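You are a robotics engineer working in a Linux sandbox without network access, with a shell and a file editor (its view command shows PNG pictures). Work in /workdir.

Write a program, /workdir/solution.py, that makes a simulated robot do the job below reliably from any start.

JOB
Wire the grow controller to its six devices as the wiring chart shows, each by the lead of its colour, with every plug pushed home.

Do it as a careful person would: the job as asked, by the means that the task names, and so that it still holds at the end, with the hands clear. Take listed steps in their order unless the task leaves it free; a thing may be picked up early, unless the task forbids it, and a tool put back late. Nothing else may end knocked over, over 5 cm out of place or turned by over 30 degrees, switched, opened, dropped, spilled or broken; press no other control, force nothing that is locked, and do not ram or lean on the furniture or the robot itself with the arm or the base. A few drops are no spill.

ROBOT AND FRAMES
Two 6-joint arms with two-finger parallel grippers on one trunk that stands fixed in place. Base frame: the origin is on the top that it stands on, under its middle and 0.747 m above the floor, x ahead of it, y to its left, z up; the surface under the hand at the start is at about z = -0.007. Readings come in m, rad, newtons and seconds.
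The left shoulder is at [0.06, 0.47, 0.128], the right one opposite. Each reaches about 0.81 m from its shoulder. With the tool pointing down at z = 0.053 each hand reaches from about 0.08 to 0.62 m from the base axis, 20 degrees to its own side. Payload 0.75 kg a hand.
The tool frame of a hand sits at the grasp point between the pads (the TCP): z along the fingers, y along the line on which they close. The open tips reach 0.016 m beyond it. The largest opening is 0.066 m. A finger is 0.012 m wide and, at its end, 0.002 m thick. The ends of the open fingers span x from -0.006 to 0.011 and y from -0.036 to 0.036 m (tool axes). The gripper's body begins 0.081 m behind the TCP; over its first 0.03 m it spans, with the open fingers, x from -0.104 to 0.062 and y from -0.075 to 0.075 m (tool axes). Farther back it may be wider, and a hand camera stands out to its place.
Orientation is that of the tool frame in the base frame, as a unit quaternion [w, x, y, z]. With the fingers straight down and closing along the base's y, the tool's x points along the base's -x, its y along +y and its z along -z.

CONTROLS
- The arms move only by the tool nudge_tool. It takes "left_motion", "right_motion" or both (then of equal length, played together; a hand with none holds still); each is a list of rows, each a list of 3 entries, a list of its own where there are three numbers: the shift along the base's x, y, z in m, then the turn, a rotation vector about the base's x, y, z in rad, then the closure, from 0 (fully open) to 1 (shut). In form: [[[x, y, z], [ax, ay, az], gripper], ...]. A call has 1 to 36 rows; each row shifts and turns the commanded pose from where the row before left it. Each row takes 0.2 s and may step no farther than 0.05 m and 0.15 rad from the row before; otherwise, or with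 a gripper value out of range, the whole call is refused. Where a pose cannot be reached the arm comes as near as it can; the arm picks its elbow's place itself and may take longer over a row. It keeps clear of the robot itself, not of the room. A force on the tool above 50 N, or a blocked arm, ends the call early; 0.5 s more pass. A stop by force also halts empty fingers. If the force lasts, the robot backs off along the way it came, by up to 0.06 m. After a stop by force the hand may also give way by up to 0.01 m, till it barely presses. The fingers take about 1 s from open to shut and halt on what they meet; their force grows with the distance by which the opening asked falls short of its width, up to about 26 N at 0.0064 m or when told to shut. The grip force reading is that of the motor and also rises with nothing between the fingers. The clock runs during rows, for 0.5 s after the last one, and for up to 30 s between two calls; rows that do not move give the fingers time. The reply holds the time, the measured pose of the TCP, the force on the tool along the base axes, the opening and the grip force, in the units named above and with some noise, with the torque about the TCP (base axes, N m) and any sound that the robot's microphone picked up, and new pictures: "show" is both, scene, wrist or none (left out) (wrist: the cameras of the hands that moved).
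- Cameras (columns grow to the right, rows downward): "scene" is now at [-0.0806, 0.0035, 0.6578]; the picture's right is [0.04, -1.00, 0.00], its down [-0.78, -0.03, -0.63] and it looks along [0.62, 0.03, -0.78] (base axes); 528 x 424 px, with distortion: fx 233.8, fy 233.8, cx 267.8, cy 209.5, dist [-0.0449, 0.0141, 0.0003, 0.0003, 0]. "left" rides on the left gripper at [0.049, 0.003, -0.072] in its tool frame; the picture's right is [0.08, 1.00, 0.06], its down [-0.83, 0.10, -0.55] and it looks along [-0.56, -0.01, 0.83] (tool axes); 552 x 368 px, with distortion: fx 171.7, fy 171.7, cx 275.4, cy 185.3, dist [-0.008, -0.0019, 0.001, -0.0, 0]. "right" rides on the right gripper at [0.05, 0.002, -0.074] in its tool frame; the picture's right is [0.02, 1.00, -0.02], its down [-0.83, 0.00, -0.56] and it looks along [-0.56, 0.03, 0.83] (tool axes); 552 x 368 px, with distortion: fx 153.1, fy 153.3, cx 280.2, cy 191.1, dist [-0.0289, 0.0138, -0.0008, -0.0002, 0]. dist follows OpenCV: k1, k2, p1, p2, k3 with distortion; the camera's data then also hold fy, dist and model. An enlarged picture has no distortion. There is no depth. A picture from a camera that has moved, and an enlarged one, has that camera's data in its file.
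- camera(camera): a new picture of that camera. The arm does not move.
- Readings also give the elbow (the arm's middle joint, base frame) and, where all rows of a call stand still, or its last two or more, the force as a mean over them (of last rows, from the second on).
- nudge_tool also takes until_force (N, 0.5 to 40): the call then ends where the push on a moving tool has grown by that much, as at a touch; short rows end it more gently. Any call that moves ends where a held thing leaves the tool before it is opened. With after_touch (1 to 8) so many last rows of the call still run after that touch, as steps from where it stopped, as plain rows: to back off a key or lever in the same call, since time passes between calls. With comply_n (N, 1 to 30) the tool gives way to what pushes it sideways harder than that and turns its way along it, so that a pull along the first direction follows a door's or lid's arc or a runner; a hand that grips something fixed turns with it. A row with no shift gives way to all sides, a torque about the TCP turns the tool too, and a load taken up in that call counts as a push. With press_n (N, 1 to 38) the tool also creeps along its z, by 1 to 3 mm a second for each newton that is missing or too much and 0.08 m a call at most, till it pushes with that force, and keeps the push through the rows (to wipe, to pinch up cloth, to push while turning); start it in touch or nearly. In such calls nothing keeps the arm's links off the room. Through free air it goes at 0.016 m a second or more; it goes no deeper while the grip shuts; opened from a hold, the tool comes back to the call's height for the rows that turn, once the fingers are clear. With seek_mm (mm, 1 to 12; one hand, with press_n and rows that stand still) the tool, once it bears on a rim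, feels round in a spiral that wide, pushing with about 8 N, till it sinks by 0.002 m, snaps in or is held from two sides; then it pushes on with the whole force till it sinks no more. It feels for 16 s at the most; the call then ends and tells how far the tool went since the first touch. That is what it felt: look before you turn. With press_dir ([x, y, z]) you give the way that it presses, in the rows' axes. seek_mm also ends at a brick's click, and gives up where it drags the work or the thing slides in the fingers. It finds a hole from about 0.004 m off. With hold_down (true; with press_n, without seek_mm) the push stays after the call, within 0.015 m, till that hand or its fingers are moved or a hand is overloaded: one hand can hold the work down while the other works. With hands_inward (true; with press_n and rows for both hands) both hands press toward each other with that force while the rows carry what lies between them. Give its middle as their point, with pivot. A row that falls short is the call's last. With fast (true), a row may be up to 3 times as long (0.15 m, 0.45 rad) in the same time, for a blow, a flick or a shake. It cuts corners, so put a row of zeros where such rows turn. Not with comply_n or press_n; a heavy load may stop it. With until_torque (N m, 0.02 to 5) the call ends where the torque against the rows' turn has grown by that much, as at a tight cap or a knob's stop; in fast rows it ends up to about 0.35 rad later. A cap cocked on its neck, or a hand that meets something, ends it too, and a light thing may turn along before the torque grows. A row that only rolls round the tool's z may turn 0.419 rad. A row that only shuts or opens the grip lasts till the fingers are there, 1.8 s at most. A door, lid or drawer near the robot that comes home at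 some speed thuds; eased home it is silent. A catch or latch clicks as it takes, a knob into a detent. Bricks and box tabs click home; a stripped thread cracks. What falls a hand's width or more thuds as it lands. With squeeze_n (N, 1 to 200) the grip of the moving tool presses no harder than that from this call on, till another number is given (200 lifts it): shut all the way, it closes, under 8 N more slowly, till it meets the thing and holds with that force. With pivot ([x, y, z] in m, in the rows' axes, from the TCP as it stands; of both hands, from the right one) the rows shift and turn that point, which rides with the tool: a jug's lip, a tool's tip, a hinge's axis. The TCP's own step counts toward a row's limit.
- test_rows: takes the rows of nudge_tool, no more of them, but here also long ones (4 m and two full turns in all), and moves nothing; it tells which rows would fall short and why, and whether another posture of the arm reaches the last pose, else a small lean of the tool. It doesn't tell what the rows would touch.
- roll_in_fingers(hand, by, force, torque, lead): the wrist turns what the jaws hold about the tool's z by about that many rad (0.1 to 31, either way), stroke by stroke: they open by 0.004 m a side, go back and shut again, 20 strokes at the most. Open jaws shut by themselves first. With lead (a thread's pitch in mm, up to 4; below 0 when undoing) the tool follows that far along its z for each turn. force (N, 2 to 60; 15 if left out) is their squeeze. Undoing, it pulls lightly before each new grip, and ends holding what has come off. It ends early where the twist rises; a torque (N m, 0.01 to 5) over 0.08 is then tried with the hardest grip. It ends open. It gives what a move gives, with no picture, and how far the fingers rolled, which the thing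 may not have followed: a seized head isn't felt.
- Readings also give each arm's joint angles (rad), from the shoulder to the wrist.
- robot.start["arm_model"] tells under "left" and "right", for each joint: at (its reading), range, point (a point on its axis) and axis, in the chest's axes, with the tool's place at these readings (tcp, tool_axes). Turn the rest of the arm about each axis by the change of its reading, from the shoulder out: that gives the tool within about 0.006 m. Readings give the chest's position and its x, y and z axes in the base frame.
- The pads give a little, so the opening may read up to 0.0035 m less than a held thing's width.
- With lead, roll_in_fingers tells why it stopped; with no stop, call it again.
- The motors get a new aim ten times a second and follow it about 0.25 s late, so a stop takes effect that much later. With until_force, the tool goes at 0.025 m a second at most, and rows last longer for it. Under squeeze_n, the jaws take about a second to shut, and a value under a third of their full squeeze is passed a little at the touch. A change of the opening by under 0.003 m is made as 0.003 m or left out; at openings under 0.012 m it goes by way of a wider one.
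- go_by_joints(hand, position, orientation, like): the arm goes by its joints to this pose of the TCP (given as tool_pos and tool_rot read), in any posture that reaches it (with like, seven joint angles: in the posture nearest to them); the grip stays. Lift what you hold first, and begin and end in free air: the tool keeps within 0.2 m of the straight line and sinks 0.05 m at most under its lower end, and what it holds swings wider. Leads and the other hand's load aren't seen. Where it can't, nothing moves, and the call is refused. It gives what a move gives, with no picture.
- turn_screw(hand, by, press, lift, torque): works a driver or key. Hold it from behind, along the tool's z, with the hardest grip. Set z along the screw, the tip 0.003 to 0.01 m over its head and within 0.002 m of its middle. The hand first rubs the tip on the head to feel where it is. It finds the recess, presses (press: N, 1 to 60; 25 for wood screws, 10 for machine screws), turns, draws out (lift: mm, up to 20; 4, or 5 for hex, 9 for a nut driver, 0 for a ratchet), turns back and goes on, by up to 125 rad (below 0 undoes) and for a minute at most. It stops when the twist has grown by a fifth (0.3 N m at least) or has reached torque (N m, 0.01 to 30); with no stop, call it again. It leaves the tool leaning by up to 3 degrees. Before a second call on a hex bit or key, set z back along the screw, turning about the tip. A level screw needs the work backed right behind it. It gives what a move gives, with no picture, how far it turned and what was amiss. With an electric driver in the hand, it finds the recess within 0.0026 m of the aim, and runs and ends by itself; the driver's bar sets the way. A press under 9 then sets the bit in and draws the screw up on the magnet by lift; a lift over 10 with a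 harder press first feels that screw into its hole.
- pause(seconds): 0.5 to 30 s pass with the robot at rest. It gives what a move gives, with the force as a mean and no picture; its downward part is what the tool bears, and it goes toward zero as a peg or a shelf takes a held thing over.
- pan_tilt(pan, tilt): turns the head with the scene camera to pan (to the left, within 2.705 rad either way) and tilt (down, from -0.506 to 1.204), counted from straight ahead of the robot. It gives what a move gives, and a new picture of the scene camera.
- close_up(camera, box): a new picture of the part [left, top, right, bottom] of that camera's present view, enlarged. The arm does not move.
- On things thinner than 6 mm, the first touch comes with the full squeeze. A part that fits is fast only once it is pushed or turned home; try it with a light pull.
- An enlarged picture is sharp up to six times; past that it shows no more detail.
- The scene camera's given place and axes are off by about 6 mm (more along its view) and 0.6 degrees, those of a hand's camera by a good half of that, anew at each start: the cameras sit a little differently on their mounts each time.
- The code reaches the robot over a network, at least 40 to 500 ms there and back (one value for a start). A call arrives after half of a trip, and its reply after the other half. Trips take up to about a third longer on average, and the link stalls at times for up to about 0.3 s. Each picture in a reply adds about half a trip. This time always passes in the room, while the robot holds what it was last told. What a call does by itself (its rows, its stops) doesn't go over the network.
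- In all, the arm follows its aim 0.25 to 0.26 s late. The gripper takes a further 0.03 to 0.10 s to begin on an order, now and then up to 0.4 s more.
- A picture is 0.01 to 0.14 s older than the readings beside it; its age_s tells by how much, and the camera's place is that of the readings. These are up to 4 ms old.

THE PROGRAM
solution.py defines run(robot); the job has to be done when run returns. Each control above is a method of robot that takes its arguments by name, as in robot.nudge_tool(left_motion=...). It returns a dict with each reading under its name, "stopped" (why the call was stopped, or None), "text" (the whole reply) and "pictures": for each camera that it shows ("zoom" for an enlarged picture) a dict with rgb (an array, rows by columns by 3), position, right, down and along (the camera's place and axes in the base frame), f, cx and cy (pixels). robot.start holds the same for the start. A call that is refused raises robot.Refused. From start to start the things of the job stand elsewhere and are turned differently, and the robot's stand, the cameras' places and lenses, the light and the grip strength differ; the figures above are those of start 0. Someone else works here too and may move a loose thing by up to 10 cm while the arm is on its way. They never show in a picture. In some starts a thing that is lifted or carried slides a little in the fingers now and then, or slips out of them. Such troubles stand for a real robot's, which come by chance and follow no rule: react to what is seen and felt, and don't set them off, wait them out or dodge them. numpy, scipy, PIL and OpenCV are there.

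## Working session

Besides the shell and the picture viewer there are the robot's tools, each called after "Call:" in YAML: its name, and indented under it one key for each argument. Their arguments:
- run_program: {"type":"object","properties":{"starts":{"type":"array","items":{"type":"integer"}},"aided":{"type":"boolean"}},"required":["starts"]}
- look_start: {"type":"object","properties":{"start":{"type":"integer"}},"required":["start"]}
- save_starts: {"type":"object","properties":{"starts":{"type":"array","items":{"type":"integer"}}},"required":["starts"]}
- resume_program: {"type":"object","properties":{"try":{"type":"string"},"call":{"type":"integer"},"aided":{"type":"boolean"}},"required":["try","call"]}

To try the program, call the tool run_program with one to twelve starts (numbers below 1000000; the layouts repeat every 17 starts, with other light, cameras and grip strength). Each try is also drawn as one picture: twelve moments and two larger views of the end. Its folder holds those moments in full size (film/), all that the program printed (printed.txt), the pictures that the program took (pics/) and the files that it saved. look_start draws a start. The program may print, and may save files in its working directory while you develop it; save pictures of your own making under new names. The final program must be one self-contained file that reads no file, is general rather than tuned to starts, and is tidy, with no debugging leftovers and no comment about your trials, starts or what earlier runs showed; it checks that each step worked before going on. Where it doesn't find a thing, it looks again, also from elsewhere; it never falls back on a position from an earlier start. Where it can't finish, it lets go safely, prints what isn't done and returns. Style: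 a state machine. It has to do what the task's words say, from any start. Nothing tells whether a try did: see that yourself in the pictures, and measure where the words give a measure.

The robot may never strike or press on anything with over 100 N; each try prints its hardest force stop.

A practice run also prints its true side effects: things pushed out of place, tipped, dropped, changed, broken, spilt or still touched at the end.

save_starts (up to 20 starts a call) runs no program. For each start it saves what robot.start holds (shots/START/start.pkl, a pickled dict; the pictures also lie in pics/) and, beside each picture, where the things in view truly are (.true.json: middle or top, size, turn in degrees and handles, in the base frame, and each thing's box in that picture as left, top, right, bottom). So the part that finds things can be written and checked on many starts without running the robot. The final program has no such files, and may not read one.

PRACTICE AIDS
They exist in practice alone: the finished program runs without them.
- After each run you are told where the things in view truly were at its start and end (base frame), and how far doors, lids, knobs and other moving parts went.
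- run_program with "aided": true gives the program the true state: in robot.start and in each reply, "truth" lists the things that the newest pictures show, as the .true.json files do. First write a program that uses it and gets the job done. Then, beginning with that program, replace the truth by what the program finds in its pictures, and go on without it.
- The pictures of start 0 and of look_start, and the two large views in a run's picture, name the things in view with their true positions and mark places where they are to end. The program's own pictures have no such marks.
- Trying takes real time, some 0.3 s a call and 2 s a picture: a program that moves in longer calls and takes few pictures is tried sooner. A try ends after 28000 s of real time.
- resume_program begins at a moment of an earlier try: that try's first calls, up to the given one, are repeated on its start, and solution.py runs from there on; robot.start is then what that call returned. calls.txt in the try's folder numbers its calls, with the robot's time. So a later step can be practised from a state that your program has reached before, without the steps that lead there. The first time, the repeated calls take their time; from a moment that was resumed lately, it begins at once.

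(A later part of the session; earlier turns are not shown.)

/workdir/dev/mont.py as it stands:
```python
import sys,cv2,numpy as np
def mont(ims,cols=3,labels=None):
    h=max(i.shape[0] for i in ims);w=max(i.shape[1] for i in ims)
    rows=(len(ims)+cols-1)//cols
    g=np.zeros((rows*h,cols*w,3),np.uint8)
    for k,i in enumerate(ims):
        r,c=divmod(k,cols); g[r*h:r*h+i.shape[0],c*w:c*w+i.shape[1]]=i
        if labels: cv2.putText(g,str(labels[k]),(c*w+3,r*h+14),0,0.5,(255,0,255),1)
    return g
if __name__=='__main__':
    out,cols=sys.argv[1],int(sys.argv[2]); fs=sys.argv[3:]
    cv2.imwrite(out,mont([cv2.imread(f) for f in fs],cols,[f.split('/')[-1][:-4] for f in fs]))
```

Call:
run_program:
  starts: [35,36,37,38,39,40,41,42,43,44,45,46]

```text
start 35: the program ran to its end; ended at 723 s after 451 calls; force stops 8, the hardest at 73 N; side effects: none; picture: runs/019_start35/film.png
truly, at the start (base frame, m): red lead middle [0.139, 0.222, 0.002]; red plug middle [0.239, 0.204, 0.006], turned -108.0 degrees; red plug middle [0.196, 0.141, 0.006], turned -155.0 degrees; blue lead middle [0.181, -0.026, 0.002]; blue plug middle [0.306, -0.025, 0.006], turned -99.0 degrees; blue plug middle [0.233, -0.097, 0.006], turned -110.0 degrees; yellow lead middle [0.23, 0.341, 0.002]; yellow plug middle [0.325, 0.275, 0.006], turned -131.0 degrees; yellow plug middle [0.246, 0.252, 0.006], turned -156.0 degrees; black lead middle [0.195, -0.26, 0.002]; black plug middle [0.306, -0.244, 0.006], turned -90.0 degrees; black plug middle [0.274, -0.302, 0.006], turned -93.0 degrees; white lead middle [0.16, 0.055, 0.002]; white plug middle [0.249, 0.104, 0.006], turned -72.0 degrees; white plug middle [0.263, 0.058, 0.006], turned -74.0 degrees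; green lead middle [0.172, -0.139, 0.003]
truly, at the end (base frame, m): red lead middle [0.308, 0.224, 0.026]; red plug middle [0.376, 0.358, 0.037], turned -93.0 degrees; red plug middle [0.357, 0.081, 0.037], turned -96.0 degrees; blue lead middle [0.274, 0.202, 0.023]; blue plug middle [0.37, 0.278, 0.037], turned -94.0 degrees; blue plug middle [0.358, 0.112, 0.037], turned -98.0 degrees; yellow lead middle [0.145, 0.309, 0.002]; yellow plug middle [0.259, 0.314, 0.006], turned -94.0 degrees; yellow plug middle [0.206, 0.23, 0.006], turned -130.0 degrees; black lead middle [0.25, -0.084, 0.018]; black plug middle [0.347, -0.044, 0.036], turned -93.0 degrees; black plug middle [0.342, -0.126, 0.036], turned -93.0 degrees; white lead middle [0.217, -0.125, 0.01]; white plug middle [0.236, 0.026, 0.006], turned -23.0 degrees; white plug middle [0.333, -0.21, 0.035], turned -95.0 degrees; green lead middle [0.282, -0.145, 0.026]
Not done: the yellow lead
Not done: the green lead
Not done: the white lead
seated 7 troubles 10 calls 451

start 36: the program ran to its end; ended at 487 s after 301 calls; force stops 5, the hardest at 73 N; side effects: none; picture: runs/019_start36/film.png
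truly, at the start (base frame, m): red lead middle [0.19, 0.185, -0.002]; red plug middle [0.293, 0.164, 0.002], turned -125.0 degrees; red plug middle [0.271, 0.148, 0.002], turned -89.0 degrees; blue lead middle [0.215, 0.029, -0.002]; blue plug middle [0.322, 0.005, 0.002], turned -113.0 degrees; blue plug middle [0.279, -0.042, 0.002], turned -120.0 degrees; yellow lead middle [0.166, 0.283, -0.002]; yellow plug middle [0.27, 0.336, 0.002], turned -70.0 degrees; yellow plug middle [0.253, 0.258, 0.002], turned -73.0 degrees; black lead middle [0.136, -0.188, -0.002]; black plug middle [0.236, -0.179, 0.002], turned -97.0 degrees; black plug middle [0.229, -0.226, 0.002], turned -98.0 degrees; white lead middle [0.212, 0.085, -0.001]; white plug middle [0.324, 0.119, 0.002], turned -59.0 degrees; white plug middle [0.281, 0.107, 0.002], turned -74.0 degrees; green lead middle [0.196, -0.156, -0.001]
truly, at the end (base frame, m): red lead middle [0.19, 0.185, -0.002]; red plug middle [0.293, 0.164, 0.002], turned -125.0 degrees; red plug middle [0.271, 0.148, 0.002], turned -89.0 degrees; blue lead middle [0.168, 0.04, -0.002]; blue plug middle [0.279, 0.053, 0.002], turned -91.0 degrees; blue plug middle [0.249, -0.006, 0.002], turned -99.0 degrees; yellow lead middle [0.165, 0.286, -0.002]; yellow plug middle [0.267, 0.339, 0.002], turned -72.0 degrees; yellow plug middle [0.254, 0.261, 0.002], turned -74.0 degrees; black lead middle [0.311, -0.047, 0.018]; black plug middle [0.36, -0.043, 0.033], turned -83.0 degrees; black plug middle [0.366, -0.122, 0.032], turned -85.0 degrees; white lead middle [0.207, 0.093, -0.001]; white plug middle [0.317, 0.114, 0.002], turned -72.0 degrees; white plug middle [0.281, 0.115, 0.002], turned -77.0 degrees; green lead middle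 [0.316, -0.153, 0.017]
Not done: the red lead
Not done: the blue lead
Not done: the yellow lead
Not done: the white lead
seated 4 troubles 8 calls 301

start 37: the program ran to its end; ended at 844 s after 515 calls; force stops 2, the hardest at 50 N; side effects: none; picture: runs/019_start37/film.png
truly, at the start (base frame, m): red lead middle [0.225, 0.113, 0.003]; red plug middle [0.326, 0.109, 0.006], turned -105.0 degrees; red plug middle [0.311, 0.062, 0.006], turned -107.0 degrees; blue lead middle [0.219, -0.123, 0.002]; blue plug middle [0.321, -0.122, 0.006], turned -104.0 degrees; blue plug middle [0.308, -0.147, 0.006], turned -86.0 degrees; yellow lead middle [0.344, 0.241, 0.002]; yellow plug middle [0.346, 0.156, 0.006], turned -179.0 degrees; yellow plug middle [0.365, 0.139, 0.006], turned -163.0 degrees; black lead middle [0.165, -0.27, 0.003]; black plug middle [0.267, -0.31, 0.006], turned -121.0 degrees; black plug middle [0.217, -0.346, 0.006], turned -119.0 degrees; white lead middle [0.179, 0.066, 0.003]; white plug middle [0.269, 0.029, 0.006], turned -129.0 degrees; white plug middle [0.248, -0.016, 0.006], turned -127.0 degrees; green lead middle [0.188, -0.211, 0.002]
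truly, at the end (base frame, m): red lead middle [0.325, 0.111, 0.022]; red plug middle [0.408, 0.236, 0.036], turned -98.0 degrees; red plug middle [0.355, -0.037, 0.036], turned -104.0 degrees; blue lead middle [0.29, 0.052, 0.021]; blue plug middle [0.392, 0.159, 0.036], turned -101.0 degrees; blue plug middle [0.281, -0.116, 0.018], turned -174.0 degrees; yellow lead middle [0.275, 0.023, 0.017]; yellow plug middle [0.377, 0.075, 0.035], turned -101.0 degrees; yellow plug middle [0.349, -0.067, 0.035], turned -101.0 degrees; black lead middle [0.088, -0.292, 0.002]; black plug middle [0.182, -0.27, 0.006], turned -95.0 degrees; black plug middle [0.187, -0.33, 0.006], turned -97.0 degrees; white lead middle [0.251, -0.191, 0.017]; white plug middle [0.346, -0.097, 0.036], turned -101.0 degrees; white plug middle [0.301, -0.323, 0.036], turned -102.0 degrees; green lead middle [0.203, -0.224, 0.002]
Not done: the blue lead
Not done: the green lead
Not done: the black lead
seated 7 troubles 8 calls 515

start 38: the program ran to its end; ended at 571 s after 317 calls; force stops 11, the hardest at 69 N; side effects: none; picture: runs/019_start38/film.png
truly, at the start (base frame, m): red lead middle [0.165, 0.158, -0.004]; red plug middle [0.252, 0.193, 0.0], turned -94.0 degrees; red plug middle [0.265, 0.097, 0.0], turned -121.0 degrees; blue lead middle [0.098, 0.055, -0.004]; blue plug middle [0.189, 0.014, 0.0], turned -128.0 degrees; blue plug middle [0.16, -0.024, 0.0], turned -128.0 degrees; yellow lead middle [0.184, 0.308, -0.004]; yellow plug middle [0.295, 0.289, 0.0], turned -102.0 degrees; yellow plug middle [0.229, 0.221, 0.0], turned -131.0 degrees; black lead middle [0.062, -0.283, -0.004]; black plug middle [0.138, -0.233, 0.0], turned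 -81.0 degrees; black plug middle [0.172, -0.292, 0.0], turned -85.0 degrees; white lead middle [0.096, 0.086, -0.002]; white plug middle [0.205, 0.116, 0.0], turned -86.0 degrees; white plug middle [0.165, 0.101, 0.003], turned -45.0 degrees; green lead middle [0.103, -0.153, -0.004]
truly, at the end (base frame, m): red lead middle [0.168, 0.25, -0.003]; red plug middle [0.27, 0.239, 0.0], turned -108.0 degrees; red plug middle [0.241, 0.177, 0.0], turned -125.0 degrees; blue lead middle [0.218, 0.196, 0.014]; blue plug middle [0.322, 0.258, 0.029], turned -104.0 degrees; blue plug middle [0.284, 0.092, 0.03], turned -104.0 degrees; yellow lead middle [0.185, 0.31, -0.004]; yellow plug middle [0.295, 0.289, 0.0], turned -102.0 degrees; yellow plug middle [0.23, 0.221, 0.0], turned -136.0 degrees; black lead middle [0.052, -0.214, -0.003]; black plug middle [0.138, -0.231, 0.001], turned -111.0 degrees; black plug middle [0.15, -0.208, 0.0], turned -78.0 degrees; white lead middle [0.142, 0.148, -0.004]; white plug middle [0.247, 0.137, 0.0], turned -108.0 degrees; white plug middle [0.213, 0.07, 0.0], turned -125.0 degrees; green lead middle [0.103, -0.152, -0.004]
Not done: the red lead
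Not done: the yellow lead
Not done: the green lead
Not done: the black lead
Not done: the white lead
seated 2 troubles 8 calls 317

start 39: the simulator could not run this start; take another

start 40: the program ran to its end; ended at 1026 s after 589 calls; force stops 5, the hardest at 70 N; side effects: none; picture: runs/019_start40/film.png
truly, at the start (base frame, m): red lead middle [0.055, 0.152, 0.004]; red plug middle [0.164, 0.167, 0.007], turned -85.0 degrees; red plug middle [0.134, 0.093, 0.007], turned -105.0 degrees; blue lead middle [0.084, -0.084, 0.003]; blue plug middle [0.172, -0.074, 0.007], turned -107.0 degrees; blue plug middle [0.189, -0.097, 0.007], turned -82.0 degrees; yellow lead middle [0.182, 0.314, 0.004]; yellow plug middle [0.266, 0.291, 0.007], turned -85.0 degrees; yellow plug middle [0.282, 0.307, 0.007], turned -108.0 degrees; black lead middle [0.081, -0.283, 0.003]; black plug middle [0.149, -0.237, 0.007], turned -93.0 degrees; black plug middle [0.2, -0.305, 0.007], turned -94.0 degrees; white lead middle [0.133, 0.098, 0.003]; white plug middle [0.257, 0.089, 0.007], turned -109.0 degrees; white plug middle [0.186, 0.025, 0.007], turned -110.0 degrees; green lead middle [0.118, -0.223, 0.004]
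truly, at the end (base frame, m): red lead middle [0.232, 0.168, 0.023]; red plug middle [0.311, 0.295, 0.037], turned -96.0 degrees; red plug middle [0.269, 0.022, 0.037], turned -101.0 degrees; blue lead middle [0.198, 0.151, 0.019]; blue plug middle [0.299, 0.217, 0.037], turned -99.0 degrees; blue plug middle [0.273, 0.054, 0.037], turned -101.0 degrees; yellow lead middle [0.186, -0.137, 0.025]; yellow plug middle [0.202, -0.282, 0.01], turned 12.0 degrees; yellow plug middle [0.264, -0.01, 0.038], turned -97.0 degrees; black lead middle [0.167, -0.125, 0.02]; black plug middle [0.249, -0.104, 0.037], turned -98.0 degrees; black plug middle [0.236, -0.184, 0.038], turned -99.0 degrees; white lead middle [0.126, -0.182, 0.009]; white plug middle [0.188, -0.045, 0.007], turned -28.0 degrees; white plug middle [0.216, -0.267, 0.036], turned -96.0 degrees; green lead middle [0.179, -0.201, 0.021]
Not done: the yellow lead
Not done: the white lead
seated 9 troubles 8 calls 589

start 41: the program ran to its end; ended at 908 s after 472 calls; force stops 0; side effects: none; picture: runs/019_start41/film.png
truly, at the start (base frame, m): red lead middle [0.166, 0.101, -0.007]; red plug middle [0.268, 0.085, -0.003], turned -112.0 degrees; red plug middle [0.242, 0.041, -0.003], turned -108.0 degrees; blue lead middle [0.225, -0.129, -0.002]; blue plug middle [0.317, -0.091, -0.003], turned -84.0 degrees; blue plug middle [0.315, -0.12, -0.003], turned -64.0 degrees; yellow lead middle [0.235, 0.241, -0.007]; yellow plug middle [0.294, 0.169, -0.003], turned -168.0 degrees; yellow plug middle [0.264, 0.149, -0.003], turned -174.0 degrees; black lead middle [0.211, -0.277, -0.007]; black plug middle [0.286, -0.345, -0.003], turned -144.0 degrees; black plug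 middle [0.219, -0.383, -0.003], turned -165.0 degrees; white lead middle [0.239, -0.044, -0.007]; white plug middle [0.314, 0.025, -0.003], turned -41.0 degrees; white plug middle [0.333, -0.018, -0.003], turned -62.0 degrees; green lead middle [0.156, -0.106, -0.007]
truly, at the end (base frame, m): red lead middle [0.309, 0.126, 0.015]; red plug middle [0.386, 0.256, 0.028], turned -96.0 degrees; red plug middle [0.348, -0.019, 0.027], turned -100.0 degrees; blue lead middle [0.047, -0.129, -0.006]; blue plug middle [0.152, -0.101, -0.003], turned -85.0 degrees; blue plug middle [0.133, -0.163, -0.001], turned -94.0 degrees; yellow lead middle [0.264, 0.043, 0.011]; yellow plug middle [0.363, 0.093, 0.027], turned -99.0 degrees; yellow plug middle [0.343, -0.049, 0.027], turned -100.0 degrees; black lead middle [0.231, -0.171, 0.011]; black plug middle [0.331, -0.142, 0.028], turned -96.0 degrees; black plug middle [0.319, -0.224, 0.028], turned -96.0 degrees; white lead middle [0.248, -0.186, 0.012]; white plug middle [0.341, -0.081, 0.028], turned -97.0 degrees; white plug middle [0.309, -0.308, 0.028], turned -98.0 degrees; green lead middle [0.262, -0.243, 0.016]
Not done: the blue lead
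seated 10 troubles 8 calls 472

start 42: the program ran to its end; ended at 784 s after 465 calls; force stops 1, the hardest at 50 N; side effects: none; picture: runs/019_start42/film.png
truly, at the start (base frame, m): red lead middle [0.318, 0.277, -0.005]; red plug middle [0.426, 0.222, -0.003], turned -138.0 degrees; red plug middle [0.331, 0.184, -0.003], turned -131.0 degrees; blue lead middle [0.271, 0.024, -0.007]; blue plug middle [0.36, -0.023, -0.003], turned -132.0 degrees; blue plug middle [0.329, -0.059, -0.003], turned -132.0 degrees; yellow lead middle [0.289, 0.302, -0.007]; yellow plug middle [0.393, 0.332, -0.003], turned -95.0 degrees; yellow plug middle [0.375, 0.235, -0.003], turned -105.0 degrees; black lead middle [0.2, -0.256, -0.007]; black plug middle [0.277, -0.23, -0.003], turned -94.0 degrees; black plug middle [0.31, -0.246, -0.003], turned -80.0 degrees; white lead middle [0.263, 0.146, -0.007]; white plug middle [0.334, 0.068, -0.003], turned -151.0 degrees; white plug middle [0.309, 0.065, -0.003], turned -134.0 degrees; green lead middle [0.138, -0.04, -0.007]
truly, at the end (base frame, m): red lead middle [0.327, 0.149, 0.005]; red plug middle [0.422, 0.182, -0.002], turned -117.0 degrees; red plug middle [0.406, 0.062, 0.029], turned -106.0 degrees; blue lead middle [0.345, 0.171, 0.013]; blue plug middle [0.452, 0.251, 0.028], turned -100.0 degrees; blue plug middle [0.413, 0.091, 0.028], turned -101.0 degrees; yellow lead middle [0.262, 0.094, 0.007]; yellow plug middle [0.398, 0.029, 0.028], turned 79.0 degrees; yellow plug middle [0.293, 0.171, -0.002], turned 79.0 degrees; black lead middle [0.167, -0.235, -0.007]; black plug middle [0.235, -0.169, -0.003], turned -71.0 degrees; black plug middle [0.282, -0.239, -0.002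], turned -84.0 degrees; white lead middle [0.289, -0.094, 0.014]; white plug middle [0.393, -0.002, 0.029], turned -104.0 degrees; white plug middle [0.338, -0.224, 0.028], turned -104.0 degrees; green lead middle [0.142, -0.046, -0.007]
Not done: the red lead
Not done: the yellow lead
Not done: the green lead
Not done: the black lead
seated 6 troubles 8 calls 465

start 43: the program ran to its end; ended at 773 s after 491 calls; force stops 1, the hardest at 50 N; side effects: none; picture: runs/019_start43/film.png
truly, at the start (base frame, m): red lead middle [0.273, 0.118, -0.003]; red plug middle [0.375, 0.153, 0.002], turned -92.0 degrees; red plug middle [0.364, 0.069, 0.002], turned -97.0 degrees; blue lead middle [0.169, -0.077, -0.003]; blue plug middle [0.274, -0.076, 0.002], turned -99.0 degrees; blue plug middle [0.246, -0.137, 0.002], turned -131.0 degrees; yellow lead middle [0.257, 0.351, -0.003]; yellow plug middle [0.338, 0.301, 0.002], turned -149.0 degrees; yellow plug middle [0.295, 0.249, 0.002], turned -151.0 degrees; black lead middle [0.242, -0.383, -0.003]; black plug middle [0.289, -0.284, 0.002], turned -34.0 degrees; black plug middle [0.317, -0.332, 0.002], turned -31.0 degrees; white lead middle [0.161, 0.0, -0.003]; white plug middle [0.268, 0.037, 0.002], turned -80.0 degrees; white plug middle [0.251, -0.025, 0.002], turned -84.0 degrees; green lead middle [0.236, -0.217, -0.003]
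truly, at the end (base frame, m): red lead middle [0.334, 0.135, 0.019]; red plug middle [0.406, 0.266, 0.032], turned -94.0 degrees; red plug middle [0.377, -0.01, 0.032], turned -99.0 degrees; blue lead middle [0.3, 0.113, 0.015]; blue plug middle [0.397, 0.187, 0.032], turned -95.0 degrees; blue plug middle [0.38, 0.021, 0.031], turned -99.0 degrees; yellow lead middle [0.291, 0.039, 0.013]; yellow plug middle [0.389, 0.103, 0.031], turned -97.0 degrees; yellow plug middle [0.374, -0.041, 0.031], turned -97.0 degrees; black lead middle [0.266, -0.164, 0.015]; black plug middle [0.365, -0.133, 0.032], turned -95.0 degrees; black plug middle [0.356, -0.216, 0.032], turned -94.0 degrees; white lead middle [0.286, -0.181, 0.015]; white plug middle [0.373, -0.072, 0.032], turned -96.0 degrees; white plug middle [0.348, -0.3, 0.032], turned -96.0 degrees; green lead middle [0.299, -0.235, 0.023]
seated 12 troubles 3 calls 491

start 44: the program ran to its end; ended at 572 s after 318 calls; force stops 7, the hardest at 67 N; side effects: none; picture: runs/019_start44/film.png
truly, at the start (base frame, m): red lead middle [0.164, 0.091, -0.004]; red plug middle [0.25, 0.13, 0.0], turned -90.0 degrees; red plug middle [0.27, 0.052, 0.0], turned -101.0 degrees; blue lead middle [0.12, -0.086, -0.004]; blue plug middle [0.215, -0.054, 0.0], turned -85.0 degrees; blue plug middle [0.22, -0.102, 0.0], turned -85.0 degrees; yellow lead middle [0.227, 0.202, -0.004]; yellow plug middle [0.31, 0.263, 0.0], turned -68.0 degrees; yellow plug middle [0.332, 0.186, 0.0], turned -86.0 degrees; black lead middle [0.143, -0.258, -0.003]; black plug middle [0.215, -0.307, 0.0], turned -133.0 degrees; black plug middle [0.206, -0.342, 0.0], turned -145.0 degrees; white lead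 middle [0.177, -0.004, -0.004]; white plug middle [0.279, -0.002, 0.0], turned -100.0 degrees; white plug middle [0.269, -0.035, 0.0], turned -94.0 degrees; green lead middle [0.123, -0.165, -0.004]
truly, at the end (base frame, m): red lead middle [0.164, 0.091, -0.004]; red plug middle [0.25, 0.13, 0.0], turned -90.0 degrees; red plug middle [0.27, 0.052, 0.0], turned -101.0 degrees; blue lead middle [0.121, -0.086, -0.004]; blue plug middle [0.216, -0.054, 0.0], turned -85.0 degrees; blue plug middle [0.22, -0.102, 0.0], turned -85.0 degrees; yellow lead middle [0.227, 0.202, -0.004]; yellow plug middle [0.31, 0.263, 0.0], turned -68.0 degrees; yellow plug middle [0.332, 0.186, 0.0], turned -86.0 degrees; black lead middle [0.217, -0.215, 0.024]; black plug middle [0.296, -0.135, 0.03], turned -100.0 degrees; black plug middle [0.277, -0.216, 0.03], turned -101.0 degrees; white lead middle [0.177, -0.002, -0.004]; white plug middle [0.279, -0.002, 0.0], turned -100.0 degrees; white plug middle [0.27, -0.034, 0.0], turned -97.0 degrees; green lead middle [0.199, -0.315, 0.04]
Not done: the red lead
Not done: the blue lead
Not done: the yellow lead
Not done: the green lead
Not done: the white lead
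seated 3 troubles 8 calls 318

start 45: the program ran to its end; ended at 275 s after 167 calls; force stops 47, the hardest at 80 N; side effects: none; picture: runs/019_start45/film.png
truly, at the start (base frame, m): red lead middle [0.181, 0.212, -0.005]; red plug middle [0.281, 0.225, -0.001], turned -96.0 degrees; red plug middle [0.276, 0.178, -0.001], turned -96.0 degrees; blue lead middle [0.185, -0.053, -0.005]; blue plug middle [0.277, 0.014, -0.001], turned -62.0 degrees; blue plug middle [0.259, -0.03, -0.001], turned -43.0 degrees; yellow lead middle [0.112, 0.278, -0.005]; yellow plug middle [0.177, 0.357, -0.001], turned -60.0 degrees; yellow plug middle [0.219, 0.289, -0.001], turned -58.0 degrees; black lead middle [0.112, -0.158, -0.004]; black plug middle [0.19, -0.068, -0.001], turned -76.0 degrees; black plug middle [0.216, -0.217, -0.001], turned -87.0 degrees; white lead middle [0.188, 0.121, -0.005]; white plug middle [0.257, 0.131, -0.001], turned -117.0 degrees; white plug middle [0.304, 0.12, -0.001], turned -75.0 degrees; green lead middle [0.243, -0.149, -0.004]
truly, at the end (base frame, m): red lead middle [0.181, 0.212, -0.005]; red plug middle [0.281, 0.225, -0.001], turned -96.0 degrees; red plug middle [0.276, 0.178, -0.001], turned -96.0 degrees; blue lead middle [0.185, -0.053, -0.005]; blue plug middle [0.277, 0.014, -0.001], turned -62.0 degrees; blue plug middle [0.259, -0.03, -0.001], turned -43.0 degrees; yellow lead middle [0.112, 0.278, -0.005]; yellow plug middle [0.177, 0.357, -0.001], turned -60.0 degrees; yellow plug middle [0.219, 0.289, -0.001], turned -58.0 degrees; black lead middle [0.114, -0.16, -0.004]; black plug middle [0.19, -0.068, -0.001], turned -76.0 degrees; black plug middle [0.219, -0.219, -0.001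], turned -87.0 degrees; white lead middle [0.188, 0.121, -0.005]; white plug middle [0.257, 0.131, -0.001], turned -117.0 degrees; white plug middle [0.304, 0.12, -0.001], turned -75.0 degrees; green lead middle [0.288, -0.205, 0.007]
Not done: the red lead
Not done: the blue lead
Not done: the yellow lead
Not done: the green lead
Not done: the black lead
Not done: the white lead
seated 1 troubles 50 calls 167

start 46: the simulator could not run this start; take another
```

```bash
cd /workdir; ls runs | grep 019 | tr '\n' ' '; du -sh runs; df -h . | tail -1; python dev/sum.py 019_start35 019_start36 019_start37 019_start38 019_start40 019_start41 019_start42 019_start43 019_start44 019_start45
```

```text
019_start35 019_start36 019_start37 019_start38 019_start39 019_start40 019_start41 019_start42 019_start43 019_start44 019_start45 019_start46 3.0G	runs
/dev/vda        252G  4.5G   77G   6% /
== 019_start35 L1 calls 451 real 1094 sim 722.7 picks 17 clear 6 snaps 7
56 L yel0>8 (57 240) h-36 c0.3 CLEAR: !STOP !pick@61 left arm was stopped: stop w10.5
67 L yel0>8 (57 240) h-36 c1.9 CLEAR: !STOP !pick@72 left arm was stopped: stop w9.7
78 L yel0>8 (57 240) h-36 c3.6 CLEAR: !STOP !pick@83 left arm was stopped: stop w9.7
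116 L red0>6 (123 161) h62 c0.1: w-1.4.>.> 12N/9.6
282 R gre1>11 (79 -162) h-53 c0.3: w-1.4...> !STOP !press_home@312 green plug does not go hom !STOP !back_off@313 right arm was stopped: sto
325 R bla0>5 (40 -281) h11 c0.3: w-1.8.> 28N/10.5!
362 R bla1>9 (83 -293) h-65 c0.3: w-1.4...>.>...> 10N/10.3
407 R whi1>10 (106 21) h15 c0.1: w-1.4.>.> !STOP !STOP !press_home@443 white plug does not go hom !STOP !back_off@444 right arm was stopped: sto !STOP !put_back@445 right arm was stopped: sto
== 019_start36 L2 calls 301 real 682 sim 487.1 picks 14 clear 5 snaps 4
54 L yel1>2 (93 229) h12 c0.1: !STOP !pick@60 did not get yellow alone w w7.6
66 L yel1>2 (92 231) h11 c1.4: !STOP !pick@72 did not get yellow alone w w9.2
78 L yel1>2 (92 232) h11 c2.7: !STOP !pick@84 did not get yellow alone w w7.6
105 R gre0>4 (110 -114) h27 c0.1: w-1.4..> 24N/15.5!
241 R whi1>10 (40 82) h17 c0.3: !pick@247 did not get white alone w1 w1.8
253 R whi1>10 (86 74) h3 c3.6 DRAW: !draw@259 did not get white alone w1 w1.8
265 R whi1>10 (88 76) h3 c4.6 DRAW: !draw@271 did not get white alone w1 w1.8
277 L yel0>8 (71 305) h14 c0.1 CLEAR: !STOP !pick@283 did not get yellow alone w w3.8
289 L yel0>8 (72 307) h14 c1.6 CLEAR: !STOP !pick@295 did not get yellow alone w w5.4
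== 019_start37 L3 calls 515 real 1380 sim 844.1 picks 19 clear 2 snaps 7
141 R whi1>10 (148 44) h-88 c0.6: w-1.2.>.>...>.>.>..>...>...> !enter@215 white plug does not find i back_off lay(147 -67)
269 L yel0>8 (122 184) h79 c0.1: w-1.2.>.> 10N/8.0
334 R whi0>3 (155 -34) h54 c0.5: w-0.6...> !STOP !STOP !press_home@367 white plug does not go hom back_off lay(140 -73)
420 L blu0>7 (96 -3) h19 c3.3 DRAW: !approach@420 left hand cannot reach the
455 L blu1>0 (60 -46) h-79 c5.3 DRAW: !draw@461 did not get blue alone w1. w1.4
467 L blu1>0 (61 -46) h-81 c6.0 DRAW: !draw@473 did not get blue alone w1. w1.6
479 L blu1>0 (61 -46) h-81 c7.2 DRAW: !draw@485 did not get blue alone w1. w1.4
491 L blu1>0 (61 -46) h-82 c8.3 DRAW: !draw@497 did not get blue alone w0. w0.9
503 L blu1>0 (62 -46) h-81 c9.2 DRAW: !draw@509 did not get blue alone w1. w1.6
== 019_start38 L4 calls 317 real 863 sim 569.5 picks 11 clear 4 snaps 2
54 L yel1>2 (95 189) h-27 c0.1 CLEAR: !STOP !pick@59 left arm was stopped: stop w9.9
65 L yel1>2 (95 189) h-27 c1.6 CLEAR: !STOP !pick@70 left arm was stopped: stop w9.9
76 L yel1>2 (95 189) h-27 c2.7 CLEAR: !STOP !pick@81 left arm was stopped: stop w9.7
87 L red0>6 (66 167) h10 c0.5: w-1.5...>...>.> !STOP !STOP !STOP !STOP !STOP !STOP !STOP !STOP !press_home@136 red plug does not go home back_off lay(53 214)
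219 R whi1>10 (79 37) h-22 c0.1: !approach@219 right hand cannot reach th
223 R whi1>10 (79 37) h-22 c1.6: !approach@223 right hand cannot reach th
227 R whi1>10 (79 37) h-22 c2.7: !approach@227 right hand cannot reach th
231 R bla0>5 (80 -275) h21 c0.1: w-1.5.>...>.>.>...>...>...>...> !enter@308 black plug does not find i back_off lay(81 -273)
== 019_start40 L6 calls 589 real 1679 sim 1025.3 picks 21 clear 4 snaps 9
84 L yel1>2 (43 331) h-9 c1.2: w-1.4.>.> 12N/10.2
173 L red1>1 (195 112) h-84 c0.6: w-1.2..>..>..>.>.> !STOP !STOP !STOP !press_home@235 red plug does not go home back_off lay(114 136)
378 R gre0>4 (48 -174) h22 c0.3: w-1.5...>.>...>..>.>...> 12N/13.5
477 R bla1>9 (44 -273) h-47 c4.4: !STOP w-1.4 lay(128 -258)
523 R whi1>10 (108 35) h-14 c4.1: w-1.8. !STOP !enter@536 right arm was stopped: sto
542 R whi1>10 (44 -229) h-18 c0.3: w-1.6...> !press_home@574 white plug does not go hom !STOP !back_off@575 right arm was stopped: sto
581 L whi0>3 (83 -34) h71 c0.9: !approach@581 left hand cannot reach the
585 L whi0>3 (83 -34) h71 c3.6: !approach@585 left hand cannot reach the
589 R whi0>3 (83 -34) h71 c4.1 DRAW:
== 019_start41 L7 calls 472 real 1382 sim 906.8 picks 25 clear 4 snaps 10
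138 L blu0>7 (34 -29) h12 c0.3: !approach@138 left hand cannot reach the
142 L blu0>7 (34 -29) h12 c1.9: !approach@142 left hand cannot reach the
146 L blu0>7 (34 -29) h13 c3.6: !approach@146 left hand cannot reach the
150 L blu0>7 (34 -29) h12 c5.3 CLEAR: !approach@150 left hand cannot reach the
207 R whi1>10 (29 44) h35 c4.8 DRAW: w3.2
336 R bla0>5 (29 -284) h-48 c5.5 DRAW: w2.8
349 R bla0>5 (95 -243) h-25 c3.1 DRAW: w2.1
362 R bla0>5 (122 -240) h-30 c3.1 DRAW: !draw@368 did not get black alone w2 w2.1
389 L blu0>7 (190 -57) h36 c0.3: !approach@389 left hand cannot reach the
393 L blu0>7 (190 -57) h36 c1.8: !approach@393 left hand cannot reach the
468 L blu0>7 (195 -61) h12 c1.9: !approach@468 left hand cannot reach the
== 019_start42 L8 calls 465 real 1356 sim 783.2 picks 20 clear 3 snaps 6
52 L blu0>7 (36 -44) h-28 c4.5 DRAW: w3.0
212 L yel1>2 (84 209) h-0 c0.7 CLEAR: w-1.4 lay(150 98) !thud@223
269 L red0>6 (40 219) h6 c1.6: w-1.4..>..>.>..>...>.>...>.> !enter@343 red plug does not find its back_off lay(65 159)
352 L red0>6 (42 162) h-46 c4.6 DRAW: !draw@358 did not get red alone w0.7 w0.7
364 L red0>6 (34 166) h-43 c4.9 DRAW: !draw@371 did not get red alone w1.1 w1.1
377 L red0>6 (26 178) h-28 c6.0 DRAW: !draw@384 did not get red alone w1.1 w1.1
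390 L red0>6 (23 182) h-26 c6.2 DRAW: !draw@396 did not get red alone w0.7 w0.7
402 L red0>6 (24 184) h-30 c6.8 DRAW: !draw@408 did not get red alone w0.7 w0.7
443 L yel0>8 (111 91) h-133 c4.0 DRAW: !approach@445 yellow not where seen
451 L yel0>8 (111 91) h-133 c5.0 DRAW: w2.2 !STOP !thud@461
465 L yel0>8 (149 127) h2 c3.2 DRAW:
== 019_start43 L9 calls 491 real 1210 sim 773.0 picks 21 clear 5 snaps 12
83 L red1>1 (53 155) h-44 c4.3 DRAW: w2.8
172 L blu1>0 (126 -94) h-49 c0.8 CLEAR: !approach@172 left hand cannot reach the
176 L blu1>0 (126 -94) h-49 c2.6 CLEAR: !approach@176 left hand cannot reach the
294 L yel0>8 (95 228) h63 c3.6 DRAW: w2.4
393 R gre1>11 (30 -189) h-28 c4.4 DRAW: w2.4 !STOP
== 019_start44 L10 calls 318 real 858 sim 571.5 picks 14 clear 4 snaps 3
54 R gre1>11 (64 -138) h14 c0.1 CLEAR: !STOP !pick@60 did not get green alone w7 w7.1
66 L blu1>0 (92 -61) h17 c0.1 CLEAR: !approach@66 left hand cannot reach the
85 L blu1>0 (94 -61) h17 c1.5 CLEAR: !approach@85 left hand cannot reach the
116 R bla1>9 (69 -262) h-69 c4.3 DRAW: w2.1
129 L bla1>9 (152 -185) h-92 c2.3: !approach@129 left hand cannot reach the
133 R bla1>9 (152 -185) h-92 c3.4 DRAW: w4.2
146 R bla1>9 (147 -164) h-86 c0.9: w-1.3...>.>.>.>..> !STOP 24N/8.5! !STOP
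211 R gre1>11 (85 -88) h33 c2.7: w-1.3.> !STOP !STOP !STOP !STOP !press_home@241 green plug does not go hom back_off lay(65 -223)
282 R gre0>4 (18 -356) h-84 c10.9: !pick@288 did not get green alone w- w-13.3
294 R gre0>4 (18 -356) h-84 c11.7: !pick@300 did not get green alone w- w-13.3
306 R gre0>4 (18 -356) h-84 c14.3: !pick@312 did not get green alone w- w-13.3
== 019_start45 L11 calls 167 real 392 sim 273.2 picks 52 clear 0 snaps 1
82 R gre0>4 (39 -183) h48 c4.5 DRAW: !draw@88 did not get green alone w2 w2.1
94 R gre0>4 (39 -183) h49 c5.0 DRAW: !draw@101 did not get green alone w2 w2.1
107 R gre0>4 (39 -184) h53 c5.3 DRAW: w2.3 !STOP
116 TROUBLE the right arm was stopped: stopped in row 8 (right hand): the force on the tool passed its limit at 57 N (the readings are from after the stop); the c: !STOP
117 TROUBLE the right arm was stopped: stopped in row 2 (right hand): the held thing left the tool; the commanded pose is now the measured one: !STOP
118 TROUBLE the right arm was stopped: stopped in row 6 (right hand): the force on the tool passed its limit at 69 N (the readings are from after the stop); the c: !STOP
119 TROUBLE the right arm was stopped: stopped in row 3 (right hand): the force on the tool passed its limit at 77 N (the readings are from after the stop); the c: !STOP
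120 TROUBLE the right arm was stopped: stopped in row 3 (right hand): the force on the tool passed its limit at 80 N (the readings are from after the stop); the c: !STOP
121 TROUBLE the right arm was stopped: stopped in row 3 (right hand): the force on the tool passed its limit at 67 N (the readings are from after the stop); the c: !STOP
122 TROUBLE the right arm was stopped: stopped in row 3 (right hand): the force on the tool passed its limit at 63 N (the readings are from after the stop); the c: !STOP
123 TROUBLE the right arm was stopped: stopped in row 3 (right hand): the force on the tool passed its limit at 63 N (the readings are from after the stop); the c: !STOP
124 TROUBLE the right arm was stopped: stopped in row 3 (right hand): the force on the tool passed its limit at 79 N (the readings are from after the stop); the c: !STOP
125 TROUBLE the right arm was stopped: stopped in row 3 (right hand): the force on the tool passed its limit at 64 N (the readings are from after the stop); the c: !STOP
126 TROUBLE the right arm was stopped: stopped in row 3 (right hand): the force on the tool passed its limit at 65 N (the readings are from after the stop); the c: !STOP
127 TROUBLE the right arm was stopped: stopped in row 3 (right hand): the force on the tool passed its limit at 76 N (the readings are from after the stop); the c: !STOP
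128 TROUBLE the right arm was stopped: stopped in row 3 (right hand): the force on the tool passed its limit at 72 N (the readings are from after the stop); the c: !STOP
129 TROUBLE the right arm was stopped: stopped in row 3 (right hand): the force on the tool passed its limit at 63 N (the readings are from after the stop); the c: !STOP
130 TROUBLE the right arm was stopped: stopped in row 3 (right hand): the force on the tool passed its limit at 63 N (the readings are from after the stop); the c: !STOP
131 TROUBLE the right arm was stopped: stopped in row 3 (right hand): the force on the tool passed its limit at 52 N (the readings are from after the stop); the c: !STOP
132 TROUBLE the right arm was stopped: stopped in row 3 (right hand): the force on the tool passed its limit at 53 N (the readings are from after the stop); the c: !STOP
133 TROUBLE the right arm was stopped: stopped in row 3 (right hand): the force on the tool passed its limit at 52 N (the readings are from after the stop); the c: !STOP
134 TROUBLE the right arm was stopped: stopped in row 3 (right hand): the force on the tool passed its limit at 52 N (the readings are from after the stop); the c: !STOP
135 TROUBLE the right arm was stopped: stopped in row 3 (right hand): the force on the tool passed its limit at 50 N (the readings are from after the stop); the c: !STOP
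136 TROUBLE the right arm was stopped: stopped in row 3 (right hand): the force on the tool passed its limit at 50 N (the readings are from after the stop); the c: !STOP
137 TROUBLE the right arm was stopped: stopped in row 3 (right hand): the force on the tool passed its limit at 50 N (the readings are from after the stop); the c: !STOP
138 TROUBLE the right arm was stopped: stopped in row 3 (right hand): the force on the tool passed its limit at 50 N (the readings are from after the stop); the c: !STOP
139 TROUBLE the right arm was stopped: stopped in row 3 (right hand): the force on the tool passed its limit at 50 N (the readings are from after the stop); the c: !STOP
140 TROUBLE the right arm was stopped: stopped in row 3 (right hand): the force on the tool passed its limit at 50 N (the readings are from after the stop); the c: !STOP
141 TROUBLE the right arm was stopped: stopped in row 3 (right hand): the force on the tool passed its limit at 50 N (the readings are from after the stop); the c: !STOP
142 TROUBLE the right arm was stopped: stopped in row 3 (right hand): the force on the tool passed its limit at 50 N (the readings are from after the stop); the c: !STOP
143 TROUBLE the right arm was stopped: stopped in row 3 (right hand): the force on the tool passed its limit at 50 N (the readings are from after the stop); the c: !STOP
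144 TROUBLE the right arm was stopped: stopped in row 3 (right hand): the force on the tool passed its limit at 51 N (the readings are from after the stop); the c: !STOP
145 TROUBLE the right arm was stopped: stopped in row 3 (right hand): the force on the tool passed its limit at 50 N (the readings are from after the stop); the c: !STOP
146 TROUBLE the right arm was stopped: stopped in row 3 (right hand): the force on the tool passed its limit at 50 N (the readings are from after the stop); the c: !STOP
147 TROUBLE the right arm was stopped: stopped in row 3 (right hand): the force on the tool passed its limit at 50 N (the readings are from after the stop); the c: !STOP
148 TROUBLE the right arm was stopped: stopped in row 3 (right hand): the force on the tool passed its limit at 50 N (the readings are from after the stop); the c: !STOP
149 TROUBLE the right arm was stopped: stopped in row 3 (right hand): the force on the tool passed its limit at 50 N (the readings are from after the stop); the c: !STOP
150 TROUBLE the right arm was stopped: stopped in row 3 (right hand): the force on the tool passed its limit at 52 N (the readings are from after the stop); the c: !STOP
151 TROUBLE the right arm was stopped: stopped in row 3 (right hand): the force on the tool passed its limit at 50 N (the readings are from after the stop); the c: !STOP
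152 TROUBLE the right arm was stopped: stopped in row 3 (right hand): the force on the tool passed its limit at 50 N (the readings are from after the stop); the c: !STOP
153 TROUBLE the right arm was stopped: stopped in row 3 (right hand): the force on the tool passed its limit at 50 N (the readings are from after the stop); the c: !STOP
154 TROUBLE the right arm was stopped: stopped in row 3 (right hand): the force on the tool passed its limit at 51 N (the readings are from after the stop); the c: !STOP
155 TROUBLE the right arm was stopped: stopped in row 3 (right hand): the force on the tool passed its limit at 50 N (the readings are from after the stop); the c: !STOP
156 TROUBLE the right arm was stopped: stopped in row 3 (right hand): the force on the tool passed its limit at 50 N (the readings are from after the stop); the c: !STOP
157 TROUBLE the right arm was stopped: stopped in row 3 (right hand): the force on the tool passed its limit at 50 N (the readings are from after the stop); the c: !STOP
158 TROUBLE the right arm was stopped: stopped in row 3 (right hand): the force on the tool passed its limit at 50 N (the readings are from after the stop); the c: !STOP
159 TROUBLE the right arm was stopped: stopped in row 3 (right hand): the force on the tool passed its limit at 50 N (the readings are from after the stop); the c: !STOP
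160 TROUBLE the right arm was stopped: stopped in row 3 (right hand): the force on the tool passed its limit at 50 N (the readings are from after the stop); the c: !STOP
161 TROUBLE the right arm was stopped: stopped in row 3 (right hand): the force on the tool passed its limit at 50 N (the readings are from after the stop); the c: !STOP
162 TROUBLE the right arm was stopped: stopped in row 3 (right hand): the force on the tool passed its limit at 50 N (the readings are from after the stop); the c: !STOP
167 R gre0>4 (129 -339) h-91 c3.3 DRAW:
```

```bash
cd /workdir; ls -la --time-style=full-iso runs/019_start39 runs/019_start46 runs/019_start45 | cut -c24-120; for s in 39 46; do [ -f runs/019_start$s/log.txt ] && (wc -l runs/019_start$s/log.txt; tail -3 runs/019_start$s/log.txt | cut -c1-200); done
```

```text
nt      4096 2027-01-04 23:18:39.580288371 +0000 .
nt      4096 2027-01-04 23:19:25.912290325 +0000 ..
nt      4096 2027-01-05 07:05:19.017469340 +0000 .link
nt 465368473 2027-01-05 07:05:19.001469339 +0000 log.txt
nt      4096 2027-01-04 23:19:09.664954631 +0000 pics
nt         0 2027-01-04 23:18:39.009317564 +0000 printed.txt
nt     80582 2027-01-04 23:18:38.716462835 +0000 solution.py



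nt     4096 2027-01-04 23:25:44.948306312 +0000 .
nt     4096 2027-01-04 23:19:25.912290325 +0000 ..
nt     3575 1970-01-01 00:00:00.000000000 +0000 calls.txt
nt     4096 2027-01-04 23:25:43.896306267 +0000 film
nt  1413467 1970-01-01 00:00:00.000000000 +0000 film.png
nt 16706826 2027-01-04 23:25:33.632305835 +0000 log.pkl
nt    21040 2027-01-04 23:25:33.604305833 +0000 log.txt
nt     4096 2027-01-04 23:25:25.992983322 +0000 pics
nt      179 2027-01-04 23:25:33.600305833 +0000 printed.txt
nt    80582 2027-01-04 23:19:00.349196068 +0000 solution.py



nt      4096 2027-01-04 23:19:02.072289319 +0000 .
nt      4096 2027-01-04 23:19:25.912290325 +0000 ..
nt      4096 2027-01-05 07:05:41.737470298 +0000 .link
nt 464983637 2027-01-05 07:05:41.729470298 +0000 log.txt
nt      4096 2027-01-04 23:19:35.913347455 +0000 pics
nt         0 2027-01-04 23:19:01.732967028 +0000 printed.txt
nt     80582 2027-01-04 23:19:01.445034352 +0000 solution.py
10116706 runs/019_start39/log.txt
27-26 33s recover>choose 
27-26 33s choose>recover TROUBLE the left hand cannot reach there
27-26 33s recover>choose 
10108340 runs/019_start46/log.txt
27-26 35s recover>choose 
27-26 35s choose>recover TROUBLE the left hand cannot reach there
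27-26 35s recover>choose 
```

```bash
cd /workdir && for s in 39 46; do head -4 runs/019_start$s/log.txt | cut -c1-200; head -50 runs/019_start$s/log.txt > /tmp/l; mv /tmp/l runs/019_start$s/log.txt; ls runs/019_start$s/pics | grep png | tr '\n' ' '; done; cd dev; python mont.py m.png 4 $(ls ../runs/019_start39/pics/*.png | tail -4) $(ls ../runs/019_start46/pics/*.png | tail -4); python -c "
import cv2;i=cv2.imread('m.png');cv2.imwrite('m.png',cv2.resize(i,None,fx=.75,fy=.75,interpolation=3))"
```

```text
1-9 6s survey>calibrate 
camera left [ 49.91   3.96 -67.96] shift [ 2.   -2.11 -2.12]
10-26 33s calibrate>recover TROUBLE the left hand cannot reach there
27-26 33s recover>choose 
000_left.png 000_right.png 000_scene.png 003_scene.png 004_zoom.png 005_zoom.png 006_zoom.png 007_zoom.png 008_zoom.png 009_zoom.png 013_zoom.png 015_zoom.png 018_zoom.png 020_zoom.png 023_zoom.png 025_zoom.png 028_zoom.png 030_zoom.png 1-9 7s survey>calibrate 
camera left [ 57.17   3.62 -73.93] shift [-5.77 -1.97  4.36]
10-26 35s calibrate>recover TROUBLE the left hand cannot reach there
27-26 35s recover>choose 
000_left.png 000_right.png 000_scene.png 004_scene.png 005_zoom.png 006_zoom.png 007_zoom.png 008_zoom.png 009_zoom.png 010_zoom.png 014_zoom.png 016_zoom.png 019_zoom.png 021_zoom.png 024_zoom.png 026_zoom.png 029_zoom.png 031_zoom.png 
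```

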